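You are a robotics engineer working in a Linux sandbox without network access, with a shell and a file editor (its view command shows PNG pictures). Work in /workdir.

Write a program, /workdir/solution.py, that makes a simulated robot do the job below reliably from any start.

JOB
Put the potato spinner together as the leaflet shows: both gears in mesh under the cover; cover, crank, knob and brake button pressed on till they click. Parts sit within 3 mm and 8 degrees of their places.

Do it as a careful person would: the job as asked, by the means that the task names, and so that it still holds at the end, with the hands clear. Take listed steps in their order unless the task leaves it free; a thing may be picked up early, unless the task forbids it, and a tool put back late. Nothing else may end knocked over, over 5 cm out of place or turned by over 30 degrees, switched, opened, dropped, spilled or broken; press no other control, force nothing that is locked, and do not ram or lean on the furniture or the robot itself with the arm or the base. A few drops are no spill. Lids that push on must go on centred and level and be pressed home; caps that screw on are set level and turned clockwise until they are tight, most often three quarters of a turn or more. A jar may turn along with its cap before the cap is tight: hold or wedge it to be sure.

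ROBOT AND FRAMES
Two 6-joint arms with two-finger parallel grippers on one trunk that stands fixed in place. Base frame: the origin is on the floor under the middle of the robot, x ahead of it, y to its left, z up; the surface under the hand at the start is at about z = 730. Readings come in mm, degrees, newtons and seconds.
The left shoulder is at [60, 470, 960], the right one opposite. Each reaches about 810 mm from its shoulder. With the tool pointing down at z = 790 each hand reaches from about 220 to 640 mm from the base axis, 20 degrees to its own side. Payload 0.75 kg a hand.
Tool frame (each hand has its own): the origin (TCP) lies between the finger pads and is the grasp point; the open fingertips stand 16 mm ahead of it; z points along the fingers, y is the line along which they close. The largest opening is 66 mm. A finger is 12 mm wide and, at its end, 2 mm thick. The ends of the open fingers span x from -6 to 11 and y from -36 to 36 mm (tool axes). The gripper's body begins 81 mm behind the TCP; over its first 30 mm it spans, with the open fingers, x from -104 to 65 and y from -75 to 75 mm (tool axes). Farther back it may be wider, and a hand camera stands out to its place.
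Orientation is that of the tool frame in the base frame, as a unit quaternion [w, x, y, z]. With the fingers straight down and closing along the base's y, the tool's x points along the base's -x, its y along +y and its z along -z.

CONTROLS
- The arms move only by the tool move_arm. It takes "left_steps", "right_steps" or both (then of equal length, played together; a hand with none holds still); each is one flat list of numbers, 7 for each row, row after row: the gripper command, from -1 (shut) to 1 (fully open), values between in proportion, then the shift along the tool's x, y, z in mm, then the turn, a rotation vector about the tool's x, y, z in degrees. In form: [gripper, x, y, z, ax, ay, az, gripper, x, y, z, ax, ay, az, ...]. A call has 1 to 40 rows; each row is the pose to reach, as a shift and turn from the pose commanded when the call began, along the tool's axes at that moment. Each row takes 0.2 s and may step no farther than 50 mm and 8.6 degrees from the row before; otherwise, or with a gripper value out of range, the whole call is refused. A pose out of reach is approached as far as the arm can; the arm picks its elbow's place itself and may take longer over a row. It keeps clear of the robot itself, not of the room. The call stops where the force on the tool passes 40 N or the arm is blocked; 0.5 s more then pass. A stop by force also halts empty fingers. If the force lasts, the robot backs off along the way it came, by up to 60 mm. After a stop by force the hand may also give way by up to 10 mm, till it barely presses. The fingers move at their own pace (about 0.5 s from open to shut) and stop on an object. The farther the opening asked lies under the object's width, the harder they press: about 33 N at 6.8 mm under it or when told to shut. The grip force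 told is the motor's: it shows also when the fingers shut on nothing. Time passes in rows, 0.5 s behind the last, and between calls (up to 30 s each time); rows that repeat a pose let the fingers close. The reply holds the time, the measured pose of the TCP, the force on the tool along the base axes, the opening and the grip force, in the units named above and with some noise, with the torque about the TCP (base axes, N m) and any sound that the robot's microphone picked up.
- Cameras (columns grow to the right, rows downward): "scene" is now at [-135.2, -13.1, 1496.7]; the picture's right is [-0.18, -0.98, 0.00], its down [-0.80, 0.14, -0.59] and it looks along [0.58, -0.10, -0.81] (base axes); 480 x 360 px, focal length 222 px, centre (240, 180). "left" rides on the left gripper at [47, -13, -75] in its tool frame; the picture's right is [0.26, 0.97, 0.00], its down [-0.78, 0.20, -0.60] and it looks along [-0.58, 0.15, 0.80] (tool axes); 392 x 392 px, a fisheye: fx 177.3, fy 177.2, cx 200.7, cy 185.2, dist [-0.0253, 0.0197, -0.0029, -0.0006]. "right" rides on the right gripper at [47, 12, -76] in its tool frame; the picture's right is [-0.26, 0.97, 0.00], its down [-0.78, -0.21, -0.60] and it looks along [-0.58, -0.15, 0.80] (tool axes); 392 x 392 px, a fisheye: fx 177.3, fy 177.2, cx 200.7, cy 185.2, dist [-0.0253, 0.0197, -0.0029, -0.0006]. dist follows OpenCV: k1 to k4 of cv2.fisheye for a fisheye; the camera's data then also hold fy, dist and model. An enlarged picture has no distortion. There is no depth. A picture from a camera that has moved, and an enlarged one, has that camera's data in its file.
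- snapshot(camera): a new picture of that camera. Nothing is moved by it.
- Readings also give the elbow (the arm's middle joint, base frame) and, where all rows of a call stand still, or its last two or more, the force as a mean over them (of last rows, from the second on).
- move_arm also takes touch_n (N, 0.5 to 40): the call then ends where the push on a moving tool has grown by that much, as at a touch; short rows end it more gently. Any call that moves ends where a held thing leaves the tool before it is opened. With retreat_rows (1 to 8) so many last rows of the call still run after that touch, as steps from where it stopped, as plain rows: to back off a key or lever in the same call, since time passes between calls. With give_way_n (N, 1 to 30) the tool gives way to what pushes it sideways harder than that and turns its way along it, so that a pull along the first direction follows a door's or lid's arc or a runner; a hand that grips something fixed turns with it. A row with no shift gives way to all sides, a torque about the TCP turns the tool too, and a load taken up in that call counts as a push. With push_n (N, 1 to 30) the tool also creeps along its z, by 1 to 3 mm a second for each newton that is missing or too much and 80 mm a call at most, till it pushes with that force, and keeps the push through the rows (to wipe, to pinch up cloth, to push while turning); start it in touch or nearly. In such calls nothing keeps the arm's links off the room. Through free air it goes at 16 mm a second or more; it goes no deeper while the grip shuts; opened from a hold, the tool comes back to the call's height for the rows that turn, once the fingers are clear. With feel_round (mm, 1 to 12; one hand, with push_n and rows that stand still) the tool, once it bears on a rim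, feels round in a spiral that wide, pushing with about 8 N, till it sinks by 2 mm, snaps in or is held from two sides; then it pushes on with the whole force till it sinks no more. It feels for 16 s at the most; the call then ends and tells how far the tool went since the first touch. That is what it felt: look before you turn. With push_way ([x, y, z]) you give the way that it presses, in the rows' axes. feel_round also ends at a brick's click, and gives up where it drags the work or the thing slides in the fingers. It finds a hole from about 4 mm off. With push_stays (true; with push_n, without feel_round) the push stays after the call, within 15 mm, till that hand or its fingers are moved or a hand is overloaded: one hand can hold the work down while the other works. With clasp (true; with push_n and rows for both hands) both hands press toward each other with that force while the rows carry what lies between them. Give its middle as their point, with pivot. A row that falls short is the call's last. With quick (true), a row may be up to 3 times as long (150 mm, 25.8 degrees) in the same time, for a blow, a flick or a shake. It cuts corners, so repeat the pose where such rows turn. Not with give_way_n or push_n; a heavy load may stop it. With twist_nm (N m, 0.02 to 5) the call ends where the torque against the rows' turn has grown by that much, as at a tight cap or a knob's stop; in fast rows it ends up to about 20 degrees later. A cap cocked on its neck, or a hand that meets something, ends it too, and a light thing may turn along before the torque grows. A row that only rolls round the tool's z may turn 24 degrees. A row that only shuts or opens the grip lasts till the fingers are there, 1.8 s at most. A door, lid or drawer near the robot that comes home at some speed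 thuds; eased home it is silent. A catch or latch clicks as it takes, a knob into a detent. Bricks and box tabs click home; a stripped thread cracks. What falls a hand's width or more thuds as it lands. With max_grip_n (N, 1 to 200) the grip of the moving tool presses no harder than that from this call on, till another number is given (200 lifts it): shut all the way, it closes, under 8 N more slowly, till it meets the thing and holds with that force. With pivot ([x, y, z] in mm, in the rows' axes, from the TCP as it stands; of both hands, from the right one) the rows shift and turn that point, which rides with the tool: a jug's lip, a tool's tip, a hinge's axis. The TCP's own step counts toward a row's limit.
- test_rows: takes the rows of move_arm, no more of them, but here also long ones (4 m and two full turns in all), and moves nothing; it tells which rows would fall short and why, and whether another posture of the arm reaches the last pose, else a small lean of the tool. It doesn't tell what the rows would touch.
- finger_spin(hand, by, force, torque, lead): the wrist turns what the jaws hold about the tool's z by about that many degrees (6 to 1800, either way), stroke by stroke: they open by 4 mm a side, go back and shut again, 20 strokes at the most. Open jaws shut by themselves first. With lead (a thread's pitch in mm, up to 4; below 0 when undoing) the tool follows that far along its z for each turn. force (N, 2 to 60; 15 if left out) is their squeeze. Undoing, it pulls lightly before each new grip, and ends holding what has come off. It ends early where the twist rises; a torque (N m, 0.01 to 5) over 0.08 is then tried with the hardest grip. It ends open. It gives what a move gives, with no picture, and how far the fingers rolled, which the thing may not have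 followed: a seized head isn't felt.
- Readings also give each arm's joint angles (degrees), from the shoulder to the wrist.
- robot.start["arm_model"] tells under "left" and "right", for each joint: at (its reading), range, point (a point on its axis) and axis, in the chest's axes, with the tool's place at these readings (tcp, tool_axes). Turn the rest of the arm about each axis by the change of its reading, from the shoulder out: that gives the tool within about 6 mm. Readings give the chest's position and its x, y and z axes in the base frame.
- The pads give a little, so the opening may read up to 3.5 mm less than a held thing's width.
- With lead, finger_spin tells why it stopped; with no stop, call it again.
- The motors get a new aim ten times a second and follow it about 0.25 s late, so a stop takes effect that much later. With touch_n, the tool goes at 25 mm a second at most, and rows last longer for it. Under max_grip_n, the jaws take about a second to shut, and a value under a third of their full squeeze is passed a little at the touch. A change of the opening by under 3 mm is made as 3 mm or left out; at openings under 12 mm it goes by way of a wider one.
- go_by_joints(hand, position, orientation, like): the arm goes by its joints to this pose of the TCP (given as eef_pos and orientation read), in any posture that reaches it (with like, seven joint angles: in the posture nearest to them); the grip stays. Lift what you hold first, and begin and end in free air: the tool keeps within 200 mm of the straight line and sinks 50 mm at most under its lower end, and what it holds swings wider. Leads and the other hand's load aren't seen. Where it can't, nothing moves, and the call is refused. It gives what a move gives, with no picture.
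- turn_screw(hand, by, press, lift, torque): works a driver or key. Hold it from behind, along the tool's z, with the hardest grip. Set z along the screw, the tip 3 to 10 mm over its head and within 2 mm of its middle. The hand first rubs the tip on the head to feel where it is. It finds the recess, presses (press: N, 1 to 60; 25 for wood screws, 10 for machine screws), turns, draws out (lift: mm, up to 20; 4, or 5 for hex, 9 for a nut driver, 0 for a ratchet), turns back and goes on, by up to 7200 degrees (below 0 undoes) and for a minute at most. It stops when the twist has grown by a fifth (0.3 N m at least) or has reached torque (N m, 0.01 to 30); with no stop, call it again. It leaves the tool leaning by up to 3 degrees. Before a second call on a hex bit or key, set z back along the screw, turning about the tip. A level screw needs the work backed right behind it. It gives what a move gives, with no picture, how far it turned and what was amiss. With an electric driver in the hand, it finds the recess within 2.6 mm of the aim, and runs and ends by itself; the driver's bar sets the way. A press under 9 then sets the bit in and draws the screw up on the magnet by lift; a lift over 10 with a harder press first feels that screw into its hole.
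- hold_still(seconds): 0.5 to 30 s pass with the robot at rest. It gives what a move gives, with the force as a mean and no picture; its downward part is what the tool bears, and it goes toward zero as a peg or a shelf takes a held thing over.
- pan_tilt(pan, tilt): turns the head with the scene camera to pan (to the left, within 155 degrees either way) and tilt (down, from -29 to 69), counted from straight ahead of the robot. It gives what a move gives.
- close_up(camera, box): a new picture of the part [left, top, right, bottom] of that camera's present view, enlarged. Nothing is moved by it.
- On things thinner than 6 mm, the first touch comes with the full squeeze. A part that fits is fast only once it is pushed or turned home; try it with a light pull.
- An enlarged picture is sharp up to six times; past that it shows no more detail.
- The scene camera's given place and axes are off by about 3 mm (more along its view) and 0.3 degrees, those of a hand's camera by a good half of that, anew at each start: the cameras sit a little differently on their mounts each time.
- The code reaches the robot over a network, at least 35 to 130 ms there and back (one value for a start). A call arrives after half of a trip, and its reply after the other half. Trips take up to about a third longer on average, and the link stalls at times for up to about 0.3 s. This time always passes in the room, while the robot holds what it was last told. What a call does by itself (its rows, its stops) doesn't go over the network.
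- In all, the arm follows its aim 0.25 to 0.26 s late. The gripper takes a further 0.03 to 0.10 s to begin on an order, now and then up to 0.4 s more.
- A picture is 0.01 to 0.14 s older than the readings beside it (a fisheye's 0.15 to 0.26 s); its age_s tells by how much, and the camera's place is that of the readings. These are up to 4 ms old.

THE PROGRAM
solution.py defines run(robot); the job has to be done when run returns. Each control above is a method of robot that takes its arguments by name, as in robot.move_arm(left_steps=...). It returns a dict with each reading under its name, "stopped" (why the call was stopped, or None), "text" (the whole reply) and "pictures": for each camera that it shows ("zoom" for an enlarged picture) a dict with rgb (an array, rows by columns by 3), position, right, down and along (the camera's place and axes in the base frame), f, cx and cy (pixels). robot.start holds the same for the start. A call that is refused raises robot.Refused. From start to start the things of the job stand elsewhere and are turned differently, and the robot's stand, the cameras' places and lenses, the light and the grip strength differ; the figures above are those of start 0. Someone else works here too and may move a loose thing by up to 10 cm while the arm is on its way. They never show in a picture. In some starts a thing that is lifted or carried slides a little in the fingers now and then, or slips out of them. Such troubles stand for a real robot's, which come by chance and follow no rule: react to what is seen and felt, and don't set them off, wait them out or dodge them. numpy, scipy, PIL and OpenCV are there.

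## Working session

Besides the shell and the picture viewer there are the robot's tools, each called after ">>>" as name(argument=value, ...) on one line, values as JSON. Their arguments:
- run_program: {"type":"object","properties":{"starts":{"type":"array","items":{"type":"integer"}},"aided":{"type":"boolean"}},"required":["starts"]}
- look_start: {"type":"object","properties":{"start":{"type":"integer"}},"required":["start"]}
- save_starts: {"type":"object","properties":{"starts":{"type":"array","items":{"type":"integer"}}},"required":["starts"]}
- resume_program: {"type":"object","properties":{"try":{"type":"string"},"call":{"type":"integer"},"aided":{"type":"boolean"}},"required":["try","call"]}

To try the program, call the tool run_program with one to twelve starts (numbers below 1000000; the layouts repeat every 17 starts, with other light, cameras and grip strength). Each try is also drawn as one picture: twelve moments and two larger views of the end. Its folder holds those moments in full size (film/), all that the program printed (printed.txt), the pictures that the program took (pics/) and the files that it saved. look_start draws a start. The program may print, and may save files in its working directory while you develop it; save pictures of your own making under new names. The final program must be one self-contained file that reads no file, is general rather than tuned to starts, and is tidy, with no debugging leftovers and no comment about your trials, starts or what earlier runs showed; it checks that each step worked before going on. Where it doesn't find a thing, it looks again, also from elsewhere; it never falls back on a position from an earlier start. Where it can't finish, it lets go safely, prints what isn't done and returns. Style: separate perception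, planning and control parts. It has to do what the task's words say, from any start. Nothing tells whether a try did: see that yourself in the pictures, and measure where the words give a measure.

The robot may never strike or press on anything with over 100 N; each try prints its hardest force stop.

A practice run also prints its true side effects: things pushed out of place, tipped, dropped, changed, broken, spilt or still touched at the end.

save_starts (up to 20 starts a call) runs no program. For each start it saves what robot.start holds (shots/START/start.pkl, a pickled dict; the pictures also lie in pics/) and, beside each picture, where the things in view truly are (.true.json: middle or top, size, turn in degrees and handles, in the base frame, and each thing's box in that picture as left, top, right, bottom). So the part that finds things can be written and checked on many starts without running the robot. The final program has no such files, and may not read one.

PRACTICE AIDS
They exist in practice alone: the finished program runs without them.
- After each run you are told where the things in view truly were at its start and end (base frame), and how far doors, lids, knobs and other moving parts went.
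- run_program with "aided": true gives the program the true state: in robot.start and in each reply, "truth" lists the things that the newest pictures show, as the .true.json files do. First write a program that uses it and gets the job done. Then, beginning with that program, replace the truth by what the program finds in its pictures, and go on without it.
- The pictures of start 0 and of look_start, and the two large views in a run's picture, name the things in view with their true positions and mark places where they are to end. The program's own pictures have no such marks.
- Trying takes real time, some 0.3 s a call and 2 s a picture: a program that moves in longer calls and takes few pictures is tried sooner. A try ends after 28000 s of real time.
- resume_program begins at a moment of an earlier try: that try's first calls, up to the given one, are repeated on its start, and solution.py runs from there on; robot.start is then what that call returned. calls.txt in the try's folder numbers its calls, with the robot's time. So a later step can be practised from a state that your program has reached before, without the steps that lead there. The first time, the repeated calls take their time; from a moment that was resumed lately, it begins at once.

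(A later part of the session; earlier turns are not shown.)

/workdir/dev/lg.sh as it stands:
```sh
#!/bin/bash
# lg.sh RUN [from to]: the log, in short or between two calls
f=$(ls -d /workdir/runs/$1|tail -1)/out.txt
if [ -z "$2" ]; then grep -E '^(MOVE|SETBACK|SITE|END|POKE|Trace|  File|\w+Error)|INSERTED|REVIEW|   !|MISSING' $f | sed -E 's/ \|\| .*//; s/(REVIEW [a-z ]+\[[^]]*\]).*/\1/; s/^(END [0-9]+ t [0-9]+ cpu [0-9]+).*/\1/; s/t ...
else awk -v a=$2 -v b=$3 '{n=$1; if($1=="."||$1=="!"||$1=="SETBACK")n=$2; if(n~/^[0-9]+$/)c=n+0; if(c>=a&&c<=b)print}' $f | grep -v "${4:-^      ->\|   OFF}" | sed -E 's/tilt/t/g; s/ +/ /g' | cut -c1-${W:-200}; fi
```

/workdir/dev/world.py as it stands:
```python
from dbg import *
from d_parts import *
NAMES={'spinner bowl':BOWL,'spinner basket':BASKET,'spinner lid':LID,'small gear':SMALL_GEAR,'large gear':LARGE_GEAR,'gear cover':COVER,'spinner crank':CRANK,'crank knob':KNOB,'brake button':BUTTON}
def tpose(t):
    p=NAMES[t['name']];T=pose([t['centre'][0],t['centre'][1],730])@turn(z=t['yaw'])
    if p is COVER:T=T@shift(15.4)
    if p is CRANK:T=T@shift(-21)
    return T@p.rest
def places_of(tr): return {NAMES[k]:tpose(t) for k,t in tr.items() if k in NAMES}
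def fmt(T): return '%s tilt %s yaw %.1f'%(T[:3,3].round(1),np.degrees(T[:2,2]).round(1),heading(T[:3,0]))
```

```bash
cd /workdir; cat dev/t31.py; cat dev/hooks.py; cat dev/data.py; ls runs | tail -20
```

```text
from data import *
from pfit import pfit
def rounded(hx,hy,r):
    a=np.radians(np.arange(0,91,18))
    q=np.c_[hx-r+r*np.cos(a),hy-r+r*np.sin(a)]
    return np.r_[q,q[::-1]*[-1,1],-q,q[::-1]*[1,-1]]
def crank(p):
    o=rounded((p['ah']-p['a0'])/2,p['aw'],p['ar'])
    return Shape(lathe((0,0),(p['r'],0),(p['r'],p['hc']),(p['rt'],p['h']),(0,p['h'])),
      apply(shift(z=(p['ah']+p['a0'])/2)@turn(y=90),loft((o,8),(o,40),(o*.85,46))),
      lathe((0,0),(p['br'],0),(p['br'],p['bh']),(0,p['bh']),at=(46,0)),
      lathe((p['pr'],p['bh']),(p['pr'],p['pc']),(p['pt'],p['ph']),(0,p['ph']),at=(46,0),sides=24))
def button(p): return Shape(lathe((0,0),(p['r0'],0),(p['r1'],p['z1']),(p['r1'],p['z2']),(p['r2'],p['z2']),(12,p['z3']),(p['r4'],24),(0,24)))
def knob(p): return Shape(lathe((4.5,12),(p['ri'],p['zi']),(p['rc'],0),(p['r0'],0),(p['r1'],p['z1']),(13.5,p['z2']),(p['r3'],p['z3']),(p['r4'],p['h']),(0,p['h'])))
def cover(p):
    o=lambda d:pear_outline(38.5-d,p['r']-d,p['s'])
    return Shape(loft((o(p['d0']),0),(o(0),p['hc']),(o(p['c']),p['h']),(unit(o(0))*p['hole'],p['h']),(unit(o(0))*p['hole'],p['hb'])))
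def lid(p): return Shape(lathe((p['ri'],p['zb']),(95,p['zb']),(95,0),(p['rb'],0),(p['rb'],p['hb']),(p['ri'],p['hb']),(p['ri'],p['zb']),sides=64),
    lathe((86,p['zs']),(p['rs'],p['zs']),(p['rs'],p['zb']),sides=64),
    lathe((p['gr'],0),(p['gr'],p['gh']),(0,p['gh']),at=(p['gx'],0)),lathe((p['pr'],p['gh']),(p['pr'],p['pc']),(p['pt'],p['ph']),(0,p['ph']),at=(p['gx'],0),sides=24),
    lathe((p['so'],0),(p['so'],p['sh']),(p['si'],p['sh']),(p['si'],.1),(0,.1),at=(p['sx'],p['sy'])),
    prism(oblong(p['hw'],p['hl']),0,p['hh'],at=(p['hx'],0)))
M={'crank':(crank,dict(r=13,hc=14,rt=12,h=15,a0=0.01,ah=11,aw=8,ar=1.5,br=9,bh=11.05,pr=3.9,pc=26.8,pt=2.7,ph=28)),
'brake button':(button,dict(r0=8,r1=9,z1=1,z2=11,r2=12,z3=22,r4=9)),
'knob':(knob,dict(ri=4.5,zi=1.05,rc=5.6,r0=11,r1=11,z1=17.5,z2=24,r3=13.5,z3=30,r4=9.9,h=34)),
'cover':(cover,dict(r=23.7,s=45.6,d0=0,hc=23.4,c=.6,h=24,hole=10.8,hb=22)),
'lid':(lid,dict(ri=6.5,zb=-2.1,rb=11.5,hb=3,zs=-13,rs=88,gr=11.7,gh=3.4,gx=45.7,pr=3.9,pc=20.8,pt=2.8,ph=22,so=12.7,sh=9.55,si=9.4,sx=-11.9,sy=-61.7,hw=4.9,hl=24.4,hh=25,hx=-55.6))}
if __name__=='__main__':
    name=sys.argv[1];build,p=M[name]
    E=[e for e in entries('030',name) if e['n']>200 and e['score']>.55]
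    if name=='lid':
        first={}
        for l in E:first.setdefault(l['d'],min([int(x.split()[2]) for x in open(l['d']+'/out.txt') if x.startswith('== checkpoint') and x.split()[3]=='lid']))
        E=[e for e in E if e['call']<first[e['d']]+15]
    print(len(E))
    rng=np.random.default_rng(0);obs=[]
    for i in rng.choice(len(E),min(len(E),48),replace=False):
        e=E[i];v=view_of(e);f=search(v,build(p),[e['T']],4,leeway(4,4,2,2 if BY[name].period else .1,e['T'][:3,2]),level=False)
        if f.score>.5:obs.append((v,f.frame))
    print(len(obs))
    p,Ts=pfit(build,p,obs,stages=(5,4,3,3,2.5,2.5),priors=[leeway(20,20,4,4 if BY[name].period else .01,T[:3,2]) for v,T in obs])
    tile([draw(obs[i][0],[(build(p),Ts[i])],1.3,rot=True) for i in range(6)],'/workdir/pics/%s.png'%name[:3],3)
import sys,re,time,pickle,glob,numpy as np,cv2
from rec import P
verbose=False;count=0;base=0;pictures=True;R=None;trace=[]
def call(): return R.calls+base if R else 0
def moved(arm):
    r=arm.reply;extra=[l for l in r['text'].split('\n') if not re.match(r'(time_s|left[_ ]|right[_ ]|chest|head pan|truth)',l)]
    trace.append((call(),arm.side,r['time_s'],arm.tool[:3,3],arm.joints,arm.force,arm.gap,arm.lag.copy()))
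    if verbose: P('   ',call(),arm.side[0],arm.tool[:3,3].round(1),'F',arm.force.round(0),'gap',arm.gap,'lag',arm.lag.round(1),*extra)
    elif extra: P('   !',call(),arm.side[0],arm.tool[:3,3].round(0),'F',arm.force.round(0),*extra)
def note(*a): P(*a)
def descending(arm,miss): P('      .',call(),miss.round(1),'F',arm.force.round(0),'b %.0f'%arm.bearing)
def show(label,view,*items,hidden=()):
    global count
    if not pictures: return ''
    from dbg import draw,Image
    count+=1
    Image.fromarray(draw(view,list(items),1.3,label='%d %s'%(count,label),rot=view.eye[2]<1400,hidden=hidden)).save('v%03d.jpg'%count,quality=88)
    return 'v%d'%count
def located(hand,thing,frame,view,fit,others):
    from world import fmt,difference
    P(call(),hand.arm.side[0],'sight',thing.name,show(thing.name+' %.2f'%fit.score,view,(thing.shape,fit.frame),hidden=others),'score %.2f n %d share %.2f'%(fit.score,fit.count,fit.share),fmt(fit.frame),'d',difference(fit.frame,frame).round(1))
def learnt(hand,found):
    from world import fmt
    P('      ->',fmt(found),'err',hand.camera.errors.round(1))
def held(hand,view,fit):
    from world import fmt,difference
    P(call(),hand.arm.side[0],'held',hand.load.name,show('held %.2f'%fit.score,view,(hand.load.shape,fit.frame)),'score %.2f n %d'%(fit.score,fit.count),fmt(fit.frame),'d',difference(fit.frame,hand.carried).round(1),'gap',hand.arm.gap)
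def recognised(camera,part,view,fit,others):
    from world import fmt
    P(call(),camera.name,'recognise',part.name,show(part.name+' %.2f'%fit.score,view,(part.shape,fit.frame),hidden=others),'score %.2f n %d share %.2f'%(fit.score,fit.count,fit.share),fmt(fit.frame))
def overview(job,view): P(call(),'LOOK',show('overview',view),'t %.0f cpu %.0f'%(trace[-1][2] if trace else 0,time.process_time()))
def truths(parts):
    from world import NAMES
    return ' | '.join('%s %s y%d t%d z%d'%(p.name,[round(x) for x in t['centre'][:2]],t['yaw'],t['tilt'],t['foot_top_z'][0]) for n,p in NAMES.items() if p in parts for t in [R.truth.get(n)] if t)
_last={}
def surveyed(job):
    from world import NAMES,tpose,PARTS,length,fmt,wrap,twist
    b=job.bench
    for n,p in NAMES.items():
        t=R.truth.get(n)
        if p in b.built[1:]:continue
        if p not in b.places:P('   MISSING',p.name,truths([p]))
        elif t:
            T=tpose(t);d=(b.places[p]-T)[:2,3]
            if length(d)>14 or t['tilt']>5 and not p.lies:P('   OFF',p.name,fmt(b.places[p]),'truth',truths([p]))
def planned(part,m):
    from world import fmt
    P('MOVE',part.name,*([m.side,'final' if m.final else 'stop','w%d'%m.grip.width,'%.1f'%m.cost,fmt(m.source@m.hold),'>',fmt(m.goal@m.hold)] if m else ['NONE']))
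def reviewed(job,step,miss): P('   REVIEW',step.part.name,miss.round(1),truths(job.bench.built))
def setback(job,s):
    from world import PARTS
    P('SETBACK',call(),s,'||',truths(PARTS))
def checkpoint(job,step):
    import d_parts
    class K(pickle.Pickler):
        def persistent_id(s,o):
            if o is R: return 'robot'
            if isinstance(o,d_parts.Part): return o.name
    K(open('ck%d.pkl'%call(),'wb')).dump(job);P('== checkpoint',call(),step and step.part.name,[p.name for p in job.clicked])
def restore(folder,n):
    import d_parts
    global base
    base=n
    class U(pickle.Unpickler):
        def persistent_load(s,k): return R if k=='robot' else {p.name:p for p in d_parts.PARTS}[k]
    return U(open('/workdir/runs/%s/ck%d.pkl'%(folder,n),'rb')).load()
def close(): pickle.dump(trace,open('trace.pkl','wb'));P('END',call(),'t %.0f cpu %.0f'%(trace[-1][2],time.process_time()),'MB',__import__('resource').getrusage(0).ru_maxrss//1024,truths(list(__import__('world').PARTS)))
"views of parts from the logs: (kind, score, view in the program's world, pose)"
from world import *
from g_sight import *
from e_linkage import *
import glob,re,json
num=lambda s:np.array([float(x) for x in s.split()])
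BY={p.name:p for p in PARTS}
def unfmt(pos,tilt,yaw):
    t=np.radians(tilt);z=np.r_[t,np.sqrt(max(0,1-t@t))];h=np.array([np.cos(np.radians(yaw)),np.sin(np.radians(yaw)),0]);x=unit(h-UP*(h@z)/max(z[2],1e-3))
    return pose(pos,np.c_[x,np.cross(z,x),z])
import functools
@functools.cache
def files(d):
    fs=sorted((g for g in glob.glob(d+'/pics/*.json') if 'true' not in g and '/000_' not in g),key=lambda g:int(g.split('/')[-1].split('_')[0]))
    return dict(zip([int(l.split()[0]) for l in open(d+'/calls.txt') if 'close_up' in l or 'snapshot' in l],fs))
def picture(d,call):
    f=files(d)[call];p=json.load(open(f));p['rgb']=np.array(Image.open(f[:-4]+'png').convert('RGB'));return p
ST=pickle.load(open('/workdir/shots/0/start.pkl','rb'));LK={s[0]:Linkage(ST,s) for s in('left','right')}
def entries(run,name,kinds=('held','sight')):
    for d in sorted(glob.glob('/workdir/runs/%s*'%run)):
        tr=pickle.load(open(d+'/trace.pkl','rb'));err={'l':np.zeros(12),'r':np.zeros(12)}
        for l in open(d+'/out.txt'):
            m=re.match(r'(\d+) (.) (held|sight) ([a-z ]+) v(\d+) score (\S+) n (\d+).*?\[(.*?)\] tilt \[(.*?)\] yaw (\S+)',l)
            if m:
                side=m[2]
                if m[4]==name and m[3] in kinds and int(m[1]) in files(d):
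                    c=int(m[1]);t=[x for x in tr if x[0]<c and x[1][0]==side][-1]
                    yield dict(d=d,call=c,side=side,kind=m[3],v=int(m[5]),score=float(m[6]),n=int(m[7]),T=unfmt(num(m[8]),num(m[9]),float(m[10])),joints=t[4],gap=t[6],pos=t[3],err=err[side].copy())
            m=re.match(r'\s+->.*err \[(.*?)\]',l)
            if m:err[side]=num(m[1])
def view_of(e):
    p=picture(e['d'],e['call']);L=LK[e['side']];s={'l':'left','r':'right'}[e['side']]
    w,x,y,z=ST[s+'_orientation'];given=inverse(pose(ST[s+'_eef_pos'],Rotation.from_quat([x,y,z,w]).as_matrix()))@camera_frame(ST['pictures'][s])
    cam=camera_frame(p);reading=L.tool(e['joints']);reading[:3,3]=cam[:3,3]-reading[:3,:3]@given[:3,3]
    tool=pose(e['pos'],L.tool(e['joints']+e['err'][:6])[:3,:3])
    v=View(p,tool@nudged(given,e['err'][6:])@inverse(reading@given)@cam);v.blockers=[(finger_shape(e['gap'],2.0),tool)];v.tool=tool
    return v
028_start28
028_start30
028_start31
028_start34
028_start52
029_start2
029_start4
029_start6
030_start0
030_start1
030_start10
030_start11
030_start12
030_start13
030_start14
030_start3
030_start5
030_start7
030_start8
030_start9
```

```bash
cd /workdir; dev/lg.sh 030_start1 | grep -v '^MOVE' ; dev/lg.sh 030_start1 400 432 | tail -30
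```

```text
 MISSING small gear small gear [221, 50] y173 t0 z730
 MISSING small gear small gear [221, 50] y173 t0 z730
SITE [330. 70.] 29.999999999999996
 INSERTED basket [-0.2 -0.1 -0.3 -0. 0. -0.2]
 REVIEW basket [ 0. 0. 0.1 -0.1 -0.1 -0. ]
 INSERTED lid [-1. 0.9 -1.7 0.3 -1.6 0.1]
 REVIEW lid [ 0. 0. 0.4 0.2 -0.3 0. ]
SETBACK 429 the small gear has slipped in the fingers
 INSERTED small gear [ 0.9 -0.9 3.2 -0.4 -0.2 0. ]
 REVIEW small gear [-0.8 0.6 3.5 0.1 0.2 -0.2]
 INSERTED large gear [ 0.2 -0.8 0.9 0.2 -0.2 0.1]
 REVIEW large gear [-0.1 -0.4 0.6 -0.1 -0.1 0.4]
 INSERTED cover [ 1. 0.2 2.5 -0.5 -1.7 0.5]
 REVIEW cover [ 0.9 0.2 0.4 -0.3 0.1 -0.3]
POKE cover left 0.0028190661339115657
 ! 746 l [351. 76. 869.] F [ 0. -3. 22.] heard: snap
SETBACK 784 the crank has slipped in the fingers
 INSERTED crank [ 0.2 0.8 3.3 -1. 1.2 2.1]
 REVIEW crank [-1. -1.3 2.7 0.4 -0.6 0.8]
POKE crank left 0.002602343319430924
 ! 943 l [372. 90. 886.] F [-2. 1. 24.] heard: snap
 INSERTED knob [ 2.8 -1. 1.4 -0.3 -0.9 -0.1]
 REVIEW knob [-0.2 1. 2.2 -0.1 0.5 -0. ]
POKE knob left 2.20742216855995e-06
 ! 1089 l [410. 111. 916.] F [ 6. 1. 17.] heard: snap
 ! 1155 r [352. 3. 859.] F [-0. 2. 6.] heard: snap
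 INSERTED brake button [-0.1 0.4 0.7 0. 0.7 -0. ]
 REVIEW brake button [-0.6 -0.6 1.4 0.1 -1. 0. ]
END 1176 t 1480 cpu 59
402 LOOK v76 t 527 cpu 25
MOVE small gear left final w33 0.3 [343.1 343.6 747.5] t [-8.6 5. ] yaw 150.1 > [332.5 60.6 849.5] t [-7.2 6.9] yaw 136.3
404 l sight lid v77 score 0.79 n 598 share 0.88 [332.6 66.8 826.4] t [-0.4 0.1] yaw 30.6 d [ 2.5 3.8 -2.6 -0.1 -0.4 -0.7]
 key [0.85 0.24 0.27]
406 l sight small gear v78 score 0.82 n 767 share 1.00 [341.2 345.4 732.3] t [0.2 0.3] yaw 45.5 d [ 1. 0.1 2.3 -0.3 0.2 0.4]
413 l sight small gear v79 score 0.81 n 1014 share 1.00 [341.3 345.2 731.5] t [0.3 0.3] yaw 45.5 d [-0.1 -0.1 -0.6 -0. 0.1 -0. ]
 down [-0. -0.3 0.4 0.1 -0.4 0.2] [-5. 2. 2.]
 gap 31.9
427 l held small gear v80 score 0.79 n 913 [342.6 342.1 755.3] t [-0.4 0.5] yaw -42.8 d [-0.3 -3.2 0.2 -0.1 0.1 1.4] gap 31.9
429 l held small gear v81 score 0.42 n 901 [337.3 71.4 892.7] t [ 1.2 -2.6] yaw -62.5 d [ 2.6 -2. -0.6 1.8 2. -3.2] gap 30.8
SETBACK 429 the small gear has slipped in the fingers || bowl [327, 61] y96 t0 z730 | basket [327, 61] y-60 t0 z741 | lid [328, 61] y31 t0 z816 | small gear [333, 65] y43 t3 z891 | large gear [269, 26
```

```bash
cd /workdir; dev/lg.sh 030_start1 760 800 | tail -30; dev/lg.sh 030_start8 | grep -v '^MOVE' ;dev/lg.sh 030_start8 585 612 | tail -30;  dev/lg.sh 030_start12 | grep -v '^MOVE'
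```

```text
771 r sight crank v125 score 0.62 n 296 share 0.52 [ 255.8 -182.6 732.7] t [-0.2 0. ] yaw 89.7 d [-1.3 0.8 1.8 -0.2 -0.2 -1.4]
 down [ 0. 0.3 -0.8 -0.3 0.4 0.4] [1. 1. 2.]
 gap 6.7
784 r held crank v126 score 0.00 n 0 [ 255.5 -181.9 755.2] t [-1.6 0.6] yaw 89.2 d [-0. 0.1 -0. -0.6 -1.3 -0.4] gap 6.7
SETBACK 784 the crank has slipped in the fingers || bowl [327, 61] y96 t0 z730 | basket [327, 61] y-60 t0 z741 | lid [328, 61] y31 t0 z816 | small gear [327, 61] y30 t0 z832 | large gear [366, 84] y12
 . 795 [-0.5 -0.4 -7.8 -0.4 0.1 0.3] F [0. 0. 3.] b -3
 . 796 [-0.5 -0.3 -5.3 -0.4 0.1 0.1] F [0. 2. 2.] b -3
 . 797 [ 0.5 0.7 -2.2 -0.3 0.1 0.3] F [0. 0. 3.] b -3
 . 798 [ 1. 1.5 -0.3 -0.2 0. 0.2] F [-1. -1. 4.] b -1
 . 799 [ 1.1 1.4 0.2 -0.2 -0.1 0.1] F [-3. -6. 11.] b 5
SITE [400. 0.] -69.99999999999999
 INSERTED basket [-0.3 -0.5 -0. 0.2 0.3 0.3]
 REVIEW basket [ 0. 0. 1.1 -0.5 -0.2 0. ]
 INSERTED lid [ 0.6 0.4 -0.7 0.1 0. -0.2]
 REVIEW lid [ 0. 0. 0.1 0.3 -0.2 0. ]
 INSERTED small gear [ 0.4 -1.2 2.6 -0.4 -0.4 -0.2]
 REVIEW small gear [-0.8 0.6 3.2 -0.9 0.1 0.3]
 INSERTED large gear [ 2. -2.1 18.2 -0.3 -0.4 -0.1]
 INSERTED large gear [ 0.3 -0.5 1.4 -0.3 -0.4 -0. ]
 REVIEW large gear [-0.1 0.4 1.8 -0.1 0.1 -0.4]
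 ! 610 l [318. 277. 868.] F [ 2. -1. 1.] stopped in row 7 (left hand): the held thing left the tool; the commanded pose is now the measured one
SETBACK 610 the cover has fallen out of the fingers
 INSERTED cover [ 0. -1. 2.1 -1.3 -1.7 0.5]
 REVIEW cover [ 0.1 -0.1 1.3 -0.1 -0.2 0.9]
POKE cover right 0.2276709951309575
 ! 709 r [408. -17. 871.] F [-1. -4. 20.] heard: snap
 INSERTED crank [ 0.5 0.5 3.2 0.8 0.1 -0.1]
 REVIEW crank [-0.1 -0.8 0.3 -1. -0.4 0.4]
POKE crank right 0.15058641735036316
 ! 811 r [418. -39. 888.] F [ 3. 4. 24.] heard: snap
 INSERTED knob [ 1.9 0.5 -0.8 0.6 -1. 0. ]
 REVIEW knob [0.6 0.7 1.2 0.8 0.8 0. ]
POKE knob right 0.12764540460256404
 ! 918 r [435. -79. 918.] F [ 5. -5. 16.] heard: snap
 INSERTED brake button [ 0.5 0.8 1.9 0.8 -0.4 0. ]
 REVIEW brake button [-0.4 0.7 2.2 0.1 0.1 0. ]
POKE brake button left 0.12755507661055138
 ! 1017 l [341. -16. 871.] F [ 1. -2. 12.] heard: snap
END 1031 t 1237 cpu 47
585 l sight lid v90 score 0.76 n 715 share 0.96 [399.6 -2.2 828.7] t [-0. 0.4] yaw -69.6 d [-0.1 0.1 -0.3 -0.4 -0. 0. ]
588 l sight cover v91 score 0.79 n 435 share 1.00 [322.2 319.6 728.9] t [-0. 0.5] yaw 86.6 d [-1.8 -1.3 -0.6 -0.8 0. 0.5]
595 l sight cover v92 score 0.78 n 506 share 1.00 [322.1 319.1 729.1] t [0.4 0.3] yaw 86.6 d [-0.1 -0.6 -0. 0.1 0.4 0.1]
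 down [ 0.1 0.4 -0.5 -0.4 0.2 0. ] [-4. 3. 2.]
 gap 51.0
609 l held cover v93 score 0.60 n 376 [322.3 319.4 752.2] t [-0.9 0.1] yaw 87.1 d [ 0.5 -0.2 -0.5 0.4 -1. 0.5] gap 51.0
 ! 610 l [318. 277. 868.] F [ 2. -1. 1.] stopped in row 7 (left hand): the held thing left the tool; the commanded pose is now the measured one
SETBACK 610 the cover has fallen out of the fingers || bowl [401, 0] y163 t0 z730 | basket [402, -1] y20 t0 z741 | lid [402, -1] y-70 t0 z816 | small gear [402, -1] y110 t0 z832 | large gear [418, -44
SITE [380. -30.] 160.0
 INSERTED basket [-0.2 0.5 -0.1 0.2 0.3 0.2]
 REVIEW basket [ 0. 0. 0.7 -0.2 -0.2 -0. ]
 INSERTED lid [ 0.7 0.5 -2.4 1.7 0.6 0.1]
 REVIEW lid [ 0. 0. -1.2 -0.5 0.2 -0. ]
 INSERTED small gear [ 0.8 -0.6 2.4 -0.3 -0.3 0.1]
 REVIEW small gear [-1.1 1.1 3.5 -0. 0.4 2. ]
 INSERTED large gear [ 0.3 -1. 1.5 -0.1 0. 0.2]
 REVIEW large gear [ 0.7 0. 2.6 -0. 0.4 0.4]
 ! 581 l [371. -27. 886.] F [-1. 2. 2.] stopped in row 2 (left hand): the held thing left the tool; the commanded pose is now the measured one
 INSERTED cover [-1.9 3.3 3.9 3.2 2.3 0.3]
 REVIEW cover [-0.4 -0.5 1.2 -0.2 0.3 2.9]
POKE cover right 0.12886454718015944
 ! 616 r [359. -20. 870.] F [ 3. 2. 23.] heard: snap
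 INSERTED crank [ 0.7 0.5 2.8 0.9 -0.5 -0.1]
 REVIEW crank [ 0.2 -0.8 2.9 -0.1 0.7 0.2]
POKE crank right 0.12765326315591027
 ! 716 r [336. -12. 888.] F [ 2. 2. 24.] heard: snap
 INSERTED knob [-1.2 2.7 -1.3 0.7 0.3 0.1]
 REVIEW knob [ 0.5 -0.1 -0.3 -1.6 -1.5 -0. ]
POKE knob left 0.12884443712673666
 ! 821 l [297. -0. 917.] F [-8. 5. 16.] heard: snap
 ! 876 l [412. 22. 858.] F [ 2. -2. 11.] heard: snap
 INSERTED brake button [ 0.8 -0.8 1.5 0.4 0.3 -0.2]
 REVIEW brake button [-0.4 0.8 2.1 -0.1 -0.1 0. ]
END 895 t 1093 cpu 43
```

```bash
cd /workdir; for d in runs/029* runs/030*; do echo -n "$d: "; grep -E '^MOVE cover|held cover|left the tool' $d/out.txt | sed -E 's/^MOVE cover (\w+) (\w+) w([0-9]+).*tilt (\[[^]]*\]).*>.*/\n   \1 \2 w\3 \4/; s/^([0-9]+) . held cover v[0-9]+ score ([0-9.]+).* d \[ *([-0-9.]+) +([-0-9.]+) +([-0-9.]+).*gap (.*)/ (\1 \2 \3,\4,\5 g\6)/; s/.*left the tool.*/ LEFT/' | tr -d '\n' | sed -E 's/ +/ /g'; echo; done
```

```text
runs/029_start2:  left final w56 [-3.7 19. ] (534 0.62 1.,-0.3,-1. g53.3) (537 0.64 1.5,1.,-0.4 g53.3) (545 0.65 -0.4,0.,-0. g53.3) (565 0.79 0.3,2.1,4. g55.4)
runs/029_start4:  left stop w56 [-9.9 2. ] left stop w56 [-9.7 2.4] (777 0.53 -1.3,-0.4,-0.8 g51.3) (781 0.56 -1.7,0.1,0.2 g51.3) right final w56 [ 0. -0.] (833 0.57 2.4,1.5,-0.5 g51.0) (835 0.54 -1.8,0.7,0.1 g51.0) (847 0.74 0.3,0.8,1. g53.4) (863 0.76 -0.2,-0.2,1. g53.4)
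runs/029_start6:  left final w56 [-3.2 9.4] (602 0.67 0.7,-0.8,-2.3 g52.5) (605 0.69 0.9,-1.1,-0.4 g52.5) (616 0.73 0.3,-1.5,2.5 g54.0) (631 0.72 0.,1.5,1. g54.3)
runs/030_start0:  left stop w53 [0.5 0.3] (531 0.65 -0.3,-1.1,-1.6 g54.4) (534 0.61 -2.,-0.8,-0.9 g54.4) left final w53 [-18.9 -5. ] (584 0.58 0.6,0.4,-0.7 g53.3) (587 0.61 -0.2,1.7,-0.2 g53.3) (595 0.69 -0.3,-1.,1.3 g54.7) (610 0.79 -0.,1.1,1.5 g55.4)
runs/030_start1:  left stop w28 [-19.8 2.1] (629 0.70 -4.5,-2.2,-1.2 g28.6) (632 0.72 0.3,0.5,-0.3 g28.6) left final w53 [ 0. -0.] (687 0.67 -0.1,-1.1,-2.5 g54.6) (690 0.73 -1.5,0.3,-0.3 g54.0) (699 0.70 0.1,0.2,-0.3 g54.0) (713 0.82 0.7,0.4,2.5 g56.3)
runs/030_start10:  left final w53 [-0.2 -0.1] (704 0.70 -2.9,-1.6,-2.2 g52.0) (706 0.69 0.3,-0.3,-0.2 g52.0) (714 0.73 -0.2,-0.1,-0.7 g52.0) (729 0.81 -0.9,1.,3.1 g54.3)
runs/030_start11:  left final w53 [-7. 7.8] (540 0.68 0.2,-1.9,-2.6 g51.8) (543 0.61 1.5,-0.2,0.4 g51.5) (552 0.60 -0.4,0.2,0.1 g51.5) (570 0.75 0.6,0.4,4.3 g53.9)
runs/030_start12:  left stop w53 [-8.5 -5.3] (521 0.54 -1.5,-2.8,-0.6 g51.5) (523 0.58 -0.8,-0.4,-0.7 g51.5) left final w53 [13.8 13.9] (565 0.65 1.2,3.,-17.9 g51.7) (567 0.65 -1.3,-0.5,-1. g51.7) (576 0.66 0.3,0.2,0.2 g51.5) LEFT (582 0.76 -2.6,3.4,-10.3 g3.6)
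runs/030_start13:  left final w53 [-18.6 -6.1] (616 0.61 0.7,-1.9,-1. g53.6) (618 0.59 -0.3,0.7,-0.3 g53.4) (629 0.60 0.,0.2,-0.3 g53.4) (644 0.78 0.,1.5,2.7 g55.7)
runs/030_start14:  left final w53 [-0.1 -0. ] (588 0.63 -0.5,-2.3,-1.9 g52.6) (591 0.66 -0.1,0.1,-0.6 g52.6) (600 0.70 -0.5,-0.1,-0.1 g52.6) (613 0.78 0.4,0.4,2.8 g55.0)
runs/030_start3:  left stop w28 [-18.5 2.5] (590 0.76 -0.7,0.7,0.9 g29.0) (592 0.78 -0.7,-0.6,0.7 g29.0) left final w53 [ 0. -0.] (636 0.68 -1.3,0.,-2.3 g51.5) (639 0.70 0.3,-0.9,-0.3 g51.5) (651 0.70 0.5,-0.2,-0. g51.5) (666 0.80 -0.2,1.2,1.5 g53.5)
runs/030_start5:  left final w53 [-3.4 19.5] (596 0.62 -0.6,1.6,0.2 g50.4) (600 0.64 0.1,-2.5,-1.2 g50.4) (608 0.78 -0.5,2.3,1.3 g51.4) (627 0.77 -0.3,-1.3,0.8 g52.0)
runs/030_start7:  left final w53 [-7.1 7.4] (593 0.64 0.6,-0.9,-1.7 g53.5) (596 0.66 0.7,0.9,-0.2 g53.5) (608 0.79 -0.6,0.1,1.2 g56.0) (624 0.81 -0.1,-0.3,1.1 g56.0)
runs/030_start8:  left final w53 [ 0.7 10.2] (609 0.60 0.5,-0.2,-0.5 g51.0) LEFT left final w53 [-0.3 9.9] (646 0.56 -1.4,1.8,-1. g51.9) (649 0.60 -1.1,0.4,-0.4 g51.9) (657 0.59 0.4,0.1,-0. g51.9) (673 0.78 -0.4,0.5,2.3 g54.1)
runs/030_start9:  left final w53 [-16.9 -10.8] (562 0.50 -1.4,-3.1,-1.7 g53.6) (566 0.54 1.,0.3,-0.2 g53.6) (575 0.79 -1.7,0.5,2.1 g55.1) (589 0.80 0.3,0.,0.6 g55.9)
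```

```bash
cd /workdir; dev/lg.sh 030_start3 | cut -c1-200 | tail -32; cat dev/t13.py; ls runs/030_start3 | head -30 | tr '\n' ' '
```

```text
MOVE bowl left final w3 0.2 [360.1 128.6 819.5] t [ 5.8 -0.7] yaw -96.9 > [261.8 109.2 817.9] t [ 4.6 -3.8] yaw -130.0
MOVE basket left final w23 0.0 [482.2 383.9 802.8] t [-0.2 0.4] yaw -145.7 > [332.2 51.1 813. ] t [0. 0.] yaw -130.0
 INSERTED basket [ 0.1 -0.9 -0.1 -0.2 -0. 0.3]
 REVIEW basket [ 0. 0. 1.8 -0.3 0.1 -0. ]
MOVE lid right final w10 0.2 [470.1 -86.2 763.5] t [-0.2 0.1] yaw -5.9 > [301.2 8.5 849. ] t [ 0. -0.] yaw 140.3
 INSERTED lid [ 0.3 1.5 -2.3 -0.5 -1.3 -0.3]
 REVIEW lid [ 0. 0. -0. -0.1 0.2 0. ]
MOVE small gear right final w33 0.9 [ 295.8 -163. 748.1] t [ 2.6 -9.6] yaw 105.2 > [338.6 54.6 850.1] t [4. 9.1] yaw -113.9
 INSERTED small gear [ 0.1 0.8 2.7 0.1 -0.1 0.4]
 REVIEW small gear [-1.6 -1.8 4.1 -0.5 0.3 0.3]
MOVE large gear left final w20 0.3 [329.8 342.6 758. ] t [-8.6 5. ] yaw 149.9 > [368.2 93.7 860.2] t [-6.3 -7.7] yaw -129.2
 INSERTED large gear [ 0.7 -1. 0.8 -0.1 0. 0.6]
 REVIEW large gear [ 0.2 -0.1 1.2 -0.1 -0.4 1.1]
MOVE cover left stop w28 5.7 [233.9 305.2 762.9] t [-18.5 2.5] yaw 172.9 > [375.4 332. 763.6] t [-13.9 -13.9] yaw -135.0
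MOVE cover left final w53 0.0 [424. 278.3 751. ] t [ 0. -0.] yaw 134.9 > [336.7 54. 850. ] t [-0. -0.] yaw 50.5
 INSERTED cover [ 0.1 0.1 1.6 -0.1 -1.6 0.8]
 REVIEW cover [-0.1 0.3 0.8 -0.5 0.2 0.2]
POKE cover left 0.0023256749847545065
 ! 700 l [349. 68. 868.] F [-4. 6. 23.] heard: snap
MOVE crank right final w26 2.7 [ 424.7 -277.7 750.6] t [-24.9 14.3] yaw -29.8 > [361.3 86.7 874.8] t [23. 17.1] yaw -143.4
SETBACK 728 the fingers do not get round the crank
MOVE crank right final w26 3.2 [ 422.9 -276.8 750.6] t [-25.2 14.6] yaw -29.8 > [364.4 88.8 874.4] t [23. 17.1] yaw -143.4
SETBACK 755 the fingers do not get round the crank
MOVE crank right final w26 3.8 [ 423. -277. 750.1] t [-25.1 14.5] yaw -29.9 > [364.3 88.6 874.6] t [23. 17.1] yaw -143.3
SETBACK 782 the fingers do not get round the crank
MOVE crank right final w26 3.0 [ 422.5 -277. 750.7] t [-25. 14.5] yaw -29.9 > [364. 88.8 874.7] t [23. 17.1] yaw -143.4
SETBACK 813 the fingers do not get round the crank
MOVE crank right final w26 3.4 [ 422.8 -276. 750.6] t [-27.9 7.6] yaw -14.8 > [364.9 88.2 874.8] t [17.8 22.5] yaw -128.3
SETBACK 843 the fingers do not get round the crank
MOVE crank right final w26 3.9 [ 425. -278.8 749. ] t [-24.9 14.4] yaw 150.0 > [361.3 87.5 872.8] t [22.9 17.2] yaw 37.0
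SETBACK 876 the fingers do not get round the crank
END 883 t 1149 cpu 43
from world import *
from i_plan import *
from g_survey import *
from maps import truth
import time
tl=lambda T:round(angle_between(-T[:3,2],UP))
def carry(L,pl,p,goals,cleared,future=()):
    s=''
    for k in range(3):
        th=[(q,T) for q,T in pl.items() if q is not p];rel=Relief(th,cleared);gr=Relief(th+list(future),cleared) if future else None
        g=goals or free_stops(L,gr,p)
        m=next_move(L,p,pl[p],g,rel,gr) if g else None
        if m is None: return p.name[:3]+' '+s+'NONE'
        s+=('%.1f '%m.cost if k==0 else '')+'%s%d%s'%(m.side[0],tl(m.source@m.hold),'>%d'%tl(m.goal@m.hold) if p is KNOB else '')+'*'*m.grip.makeshift+'+'*(m.grip.cost>1)+'+'*(m.grip.cost>3)+',';pl[p]=m.goal
        if m.final:break
    return p.name[:3]+' '+s
for n in range(int(sys.argv[1]),17,2):
    st=pickle.load(open('/workdir/shots/%d/start.pkl'%n,'rb'));L={s:Linkage(st,s) for s in('left','right')}
    pl=places_of(truth(n));kit=np.concatenate([apply(T,p.skin) for p,T in pl.items()]);cleared=Table(kit,bare_table(View(st['pictures']['scene']),kit))
    t=time.time();site=best_site(L,Relief(pl.items(),cleared),pl,[BASKET,LID]);h=easiest_heading(L,pl,site);S=seats(shift(*site)@turn(z=h));o=[]
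    fut=[(BOWL,S[BOWL]),(LID,S[LID]),(COVER,S[COVER])]
    for p in PARTS[3:]:
        if in_the_way(L,cleared,p,pl[p],fut):o.append(carry(L,pl,p,None,cleared,fut))
    if length(site-pl[BOWL][:3,3])>1:o.append(carry(L,pl,BOWL,[S[BOWL]],cleared))
    o.append('\n    ')
    for step in LEAFLET:
        o.append(carry(L,pl,step.part,[S[step.part]],cleared));pl[step.part]=S[step.part]
    print(n,site[:2],[round(length(site[:2]-l.shoulder[:2])) for l in L.values()],h,' | '.join(o),'%.0fs'%(time.time()-t),flush=True)
calls.txt ck336.pkl ck426.pkl ck497.pkl ck566.pkl ck707.pkl film film.png out.txt pics printed.txt solution.py trace.pkl v001.jpg v002.jpg v003.jpg v004.jpg v005.jpg v006.jpg v007.jpg v008.jpg v009.jpg v010.jpg v011.jpg v012.jpg v013.jpg v014.jpg v015.jpg v016.jpg v017.jpg 
```

View /workdir/runs/030_start3/v001.jpg

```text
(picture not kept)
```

```bash
cd /workdir; grep -H 'SETBACK.*get round' runs/030_start{9,10}/out.txt | cut -c1-110; cat dev/tr.py; python dev/st.py 030 | tail -40
```

```text
runs/030_start9/out.txt:SETBACK 228 the fingers do not get round the basket || bowl [420, 6] y-108 t0 z730 | b
runs/030_start10/out.txt:SETBACK 78 the fingers do not get round the crank || bowl [586, 109] y85 t0 z730 | ba
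import pickle,sys,glob,numpy as np
np.set_printoptions(precision=1,suppress=True,linewidth=200)
d=sorted(glob.glob('/workdir/runs/%s'%sys.argv[1]))[-1]
for c,s,t,p,j,f,g,l in pickle.load(open(d+'/trace.pkl','rb')):
    if int(sys.argv[2])<=c<=int(sys.argv[3]):print(c,s[0],'%.0f'%t,p,'F',f.round(0),g,'j',j.round(0),'lag',l)
basket       n 12 fail 0 score [6.9 7.5] held dz -0.3+-0.2 dxy max 3.2 ins z -0.0+-0.3 rev z 0.9+-0.6 down z [-0.8  0.6  5. ] xy 0.9
     gate [0.1 0.6 0.7 0.9 1.  1.1 1.1 1.1 1.2 1.2 1.8 5.8]
lid          n 12 fail 0 score [6.7 7.1] held dz 0.2+-0.3 dxy max 2.1 ins z -1.6+-0.6 rev z -0.8+-1.3 down z [-1.2 -0.4  2.2] xy 1.4
     gate [0.6 0.6 0.8 0.8 0.8 0.9 1.  1.  1.3 1.6 1.8 3.2]
small gear   n 12 fail 0 score [7.  7.8] held dz -0.1+-0.6 dxy max 3.3 ins z 2.6+-0.2 rev z 3.5+-0.5 down z [-1.5  0.3  1.7] xy 1.2
     gate [0.1 0.5 0.5 0.8 0.9 1.  1.1 1.1 1.2 1.4 1.5 2.1]
large gear   n 13 fail 1 score [7.2 7.7] held dz 0.0+-0.2 dxy max 2.7 ins z 0.9+-0.9 rev z 1.3+-0.7 down z [-0.8  0.5  2.9] xy 1.0
     gate [0.1 0.2 0.3 0.3 0.4 0.5 0.5 0.6 0.6 0.9 1.2 1.7 2.2]
cover        n 12 fail 0 score [5.  6.4] held dz -2.3+-4.0 dxy max 5.0 ins z 2.1+-0.9 rev z 1.0+-0.3 down z [-0.8  0.1  0.5] xy 1.1
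     gate [0.3 0.4 0.4 0.4 0.6 0.7 1.1 1.1 1.6 1.6 2.1]
crank        n 21 fail 10 score [0.  6.6] held dz 0.8+-1.2 dxy max 5.3 ins z 2.8+-0.5 rev z 2.0+-0.9 down z [-14.9  -0.3   4.5] xy 4.9
     gate [0.2 0.4 0.5 0.6 0.6 0.7 1.  1.3 1.4 1.4 1.7]
knob         n 16 fail 5 score [6.4 7.5] held dz 0.8+-1.0 dxy max 2.8 ins z -0.2+-1.0 rev z 1.6+-1.0 down z [-0.8  0.1  2.4] xy 0.9
     gate [0.1 0.2 0.3 0.4 0.6 0.9 0.9 1.2 1.3 1.4 1.4 1.6 1.9 2.  2.1 2.4]
brake button n 10 fail 2 score [6.2 7. ] held dz 0.0+-0.4 dxy max 3.3 ins z 2.2+-1.2 rev z 2.2+-1.0 down z [-0.8  1.2  3.7] xy 0.9
     gate [0.1 0.3 0.4 0.4 0.6 0.6 0.6 0.9 1.1 2.1]
```

```bash
cd /workdir; python dev/tr.py 030_start9 208 229; dev/lg.sh 030_start9 208 229; python dev/tr.py 030_start10 58 79;  dev/lg.sh 030_start10 58 79
```

```text
208 l 295 [421.8   9.7 871.2] F [-7. 11. -0.] 66.1 j [-52.  46.  55.   3.  70. -14.] lag [-0.1  0.2  0.1  0.2 -0.5 -0.5]
210 l 300 [543.5 280.1 865. ] F [11. -5. -2.] 66.1 j [-24.  37.  72.   9.  70. -81.] lag [ 0.2 -1.4  0.4  1.1  0.3 -1. ]
211 l 301 [545.3 279.3 860.8] F [ 3. -1.  1.] 66.1 j [-24.  37.  73.  10.  68. -81.] lag [ 0.1 -0.3  0.3  1.2  0.4 -1.1]
213 l 303 [545.7 283.1 851.6] F [ 1. -1.  3.] 36.9 j [-24.  38.  75.  10.  66. -82.] lag [ 0.1 -0.   0.7  1.4 -0.1 -0.6]
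214 l 304 [546.5 284.9 841.3] F [ 2. -1.  3.] 36.9 j [-24.  39.  75.  11.  65. -82.] lag [-0.3 -0.2  1.   1.2 -0.2 -0.4]
215 l 305 [544.6 284.9 835.7] F [ 1. -1.  2.] 36.9 j [-24.  39.  76.  11.  64. -82.] lag [-0.2 -0.1  0.7  1.2 -0.  -0.6]
216 l 306 [544.8 284.3 832.7] F [3. 0. 2.] 36.9 j [-24.  39.  76.  11.  63. -82.] lag [-0.2  0.   0.8  1.3 -0.  -0.7]
217 l 307 [544.8 284.2 830.3] F [ 3. -0.  2.] 36.9 j [-24.  39.  76.  11.  63. -82.] lag [-0.2 -0.   0.8  1.3 -0.1 -0.7]
218 l 308 [544.1 284.1 828.4] F [ 2. -1.  3.] 36.9 j [-24.  39.  76.  11.  63. -82.] lag [-0.1  0.1  0.7  1.1 -0.1 -0.5]
219 l 309 [544.1 283.8 826.5] F [ 0. -1.  2.] 36.9 j [-24.  39.  76.  11.  62. -82.] lag [-0.1  0.1  0.7  1.3 -0.  -0.6]
221 l 311 [544.  283.6 817.2] F [ 2. -1.  2.] 36.9 j [-24.  40.  77.  11.  61. -82.] lag [ 0.3  0.2  0.4  1.2  0.2 -0.7]
222 l 312 [544.  283.6 811.4] F [-0.  0.  2.] 36.9 j [-24.  41.  77.  11.  60. -82.] lag [ 0.2  0.1  0.5  1.2  0.  -0.7]
223 l 313 [544.4 283.3 808.3] F [ 1. -1.  2.] 36.9 j [-24.  41.  77.  11.  60. -82.] lag [ 0.3  0.2  0.4  1.2  0.2 -0.7]
224 l 314 [544.  283.7 806.6] F [ 2. -1.  3.] 36.9 j [-24.  41.  77.  11.  60. -82.] lag [ 0.3  0.3  0.3  1.1  0.1 -0.7]
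225 l 315 [543.3 284.2 801.9] F [-1.  0.  2.] 36.9 j [-24.  42.  77.  11.  59. -83.] lag [ 0.2  0.1  0.2  1.   0.1 -0.6]
226 l 316 [543.2 284.3 801.5] F [-4.  2.  2.] 36.9 j [-24.  42.  77.  11.  60. -83.] lag [ 0.2  0.1  0.1  1.1  0.  -0.6]
227 l 317 [542.5 284.9 799.4] F [-8.  4.  1.] 36.9 j [-24.  42.  77.  11.  60. -82.] lag [ 0.2  0.1 -0.2  1.2  0.2 -0.6]
228 l 318 [543.9 284.4 799. ] F [-8.  3.  1.] 36.9 j [-24.  42.  77.  11.  60. -83.] lag [ 0.2  0.1 -0.3  1.1  0.2 -0.4]
229 l 319 [544.9 284.2 801.2] F [-5.  3. -0.] 36.9 j [-24.  42.  76.  11.  60. -83.] lag [ 0.2 -0.8  0.1  0.9 -0.3 -0.3]
209 l sight bowl v43 score 0.66 n 541 share 0.87 [421.3 5.2 730.1] t [-0.1 -0.4] yaw -0.0 d [-0.4 -3. 0.1 0.4 -0.1 -0. ]
 key [0.44 0.44 0.29]
212 l sight basket v44 score 0.69 n 1038 share 0.96 [544.6 284. 731.6] t [0.1 0.3] yaw 2.6 d [-0. -2.2 0. -0.3 -0.1 -1.2]
220 l sight basket v45 score 0.78 n 810 share 0.90 [544.8 284.3 731. ] t [0. 0.1] yaw 2.6 d [ 0.1 0.1 -0.5 0.2 -0.1 0. ]
 down [ 0.8 -0.3 5. -0.1 -0.5 -0.1] [-8. 3. 1.]
SETBACK 228 the fingers do not get round the basket || bowl [420, 6] y-108 t0 z730 | basket [542, 287] y-88 t0 z730 | lid [531, -196] y-91 t0 z730 | small gear [314, -341] y-12 t0 z730 | large gear [3
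59 l 96 [448.1  73.3 840.1] F [-8. 10.  1.] 66.0 j [-49.  45.  62.  10.  71. -69.] lag [-0.1  0.1 -0.2 -0.2 -0.5 -0.4]
60 l 97 [450.4  70.6 829.9] F [-3.  6.  2.] 66.0 j [-49.  46.  62.  11.  69. -69.] lag [-0.2 -0.1  0.7 -0.1 -0.7 -0.5]
62 l 98 [450.4  67.6 815.8] F [ 1. -1.  3.] 22.3 j [-49.  48.  62.  11.  67. -71.] lag [-0.3  0.2  1.  -0.2 -0.7 -0.4]
63 l 100 [448.   68.3 803.1] F [ 2. -1.  3.] 22.3 j [-50.  48.  64.  11.  65. -71.] lag [-0.3  0.3  0.6 -0.2 -0.4 -0.5]
64 l 100 [447.6  68.  795.3] F [ 1. -0.  3.] 22.3 j [-50.  49.  64.  11.  64. -71.] lag [-0.2  0.4  0.4 -0.2 -0.3 -0.5]
65 l 101 [446.8  68.  790.2] F [-0.  2.  2.] 22.3 j [-50.  50.  64.  11.  63. -72.] lag [-0.2  0.3  0.3 -0.2 -0.4 -0.4]
66 l 102 [445.9  68.7 784.7] F [-5.  6.  3.] 22.3 j [-50.  50.  64.  11.  64. -72.] lag [-0.2 -0.   0.4 -0.1 -0.7 -0.5]
67 l 103 [446.6  66.9 783. ] F [-9. 10.  1.] 22.3 j [-50.  51.  63.  11.  64. -72.] lag [-0.1 -0.2  0.5 -0.1 -0.6 -0.5]
69 l 104 [447.9  65.5 778.3] F [-3.  5.  2.] 22.3 j [-50.  51.  63.  11.  63. -72.] lag [-0.1  0.   0.7 -0.2 -0.7 -0.4]
70 l 105 [448.7  64.2 774.5] F [-1.  1.  3.] 22.3 j [-50.  52.  63.  11.  62. -72.] lag [-0.1  0.1  0.8 -0.1 -0.4 -0.4]
71 l 106 [447.6  65.1 770.4] F [ 2. -2.  2.] 22.3 j [-50.  52.  64.  11.  61. -72.] lag [-0.1 -0.   1.1 -0.1 -0.6 -0.5]
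72 l 107 [447.2  65.3 766.8] F [-2.  2.  2.] 22.3 j [-50.  52.  64.  11.  61. -72.] lag [ 0.3 -0.2  1.3 -0.2 -0.7 -0.5]
73 l 108 [447.2  65.6 765.3] F [ 2. -2.  3.] 22.3 j [-50.  52.  64.  11.  61. -72.] lag [ 0.2 -0.1  1.3 -0.1 -0.7 -0.3]
74 l 109 [445.8  67.2 762.2] F [ 3. -2.  2.] 22.3 j [-50.  52.  64.  11.  60. -73.] lag [ 0.3 -0.1  0.9 -0.3 -0.5 -0.1]
75 l 110 [445.5  67.7 760.5] F [-4.  6.  2.] 22.3 j [-50.  53.  64.  11.  60. -73.] lag [ 0.2 -0.1  0.7 -0.3 -0.5 -0.1]
76 l 111 [444.9  68.6 758.7] F [-8. 10.  2.] 22.3 j [-50.  53.  64.  11.  60. -72.] lag [ 0.2  0.  -0.  -0.2 -0.3 -0.1]
77 l 112 [446.3  67.1 758.4] F [-8. 10.  2.] 22.3 j [-50.  53.  63.  11.  61. -73.] lag [ 0.2  0.1 -0.2 -0.3 -0.2  0.1]
78 l 113 [447.1  67.1 759.4] F [-8.  9.  2.] 22.3 j [-50.  53.  63.  11.  61. -73.] lag [ 0.1  0.2 -0.3 -0.2 -0.3  0.2]
79 l 114 [447.8  66.4 759.8] F [ 0. -1. -1.] 22.3 j [-50.  53.  63.  11.  61. -72.] lag [ 0.2 -0.7 -0.1 -0.3 -0.2  0.1]
58 LOOK v28 t 86 cpu 7
SITE [390. 40.] 110.0
MOVE crank left stop w8 4.9 [448.4 68.8 763.6] t [9.5 2.8] yaw -161.2 > [357.8 186.9 763.1] t [-8.6 -5. ] yaw 30.0
61 l sight crank v29 score 0.70 n 386 share 1.00 [432.7 109.4 728.8] t [-0.6 0.4] yaw -70.6 d [-1.4 -2.8 -1.4 -0. -0.5 0.6]
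68 l sight crank v30 score 0.64 n 433 share 0.89 [432.6 109.8 730.8] t [-0.5 0.2] yaw -71.0 d [-0.2 -0.6 1.5 0.1 -0.1 -0. ]
 down [ 0.1 -0.7 4.5 -0.3 -0.2 -0.3] [-8. 9. 2.]
SETBACK 78 the fingers do not get round the crank || bowl [586, 109] y85 t0 z730 | basket [566, 357] y178 t0 z730 | lid [540, -123] y93 t0 z730 | small gear [342, -143] y-140 t0 z730 | large gear [421
```

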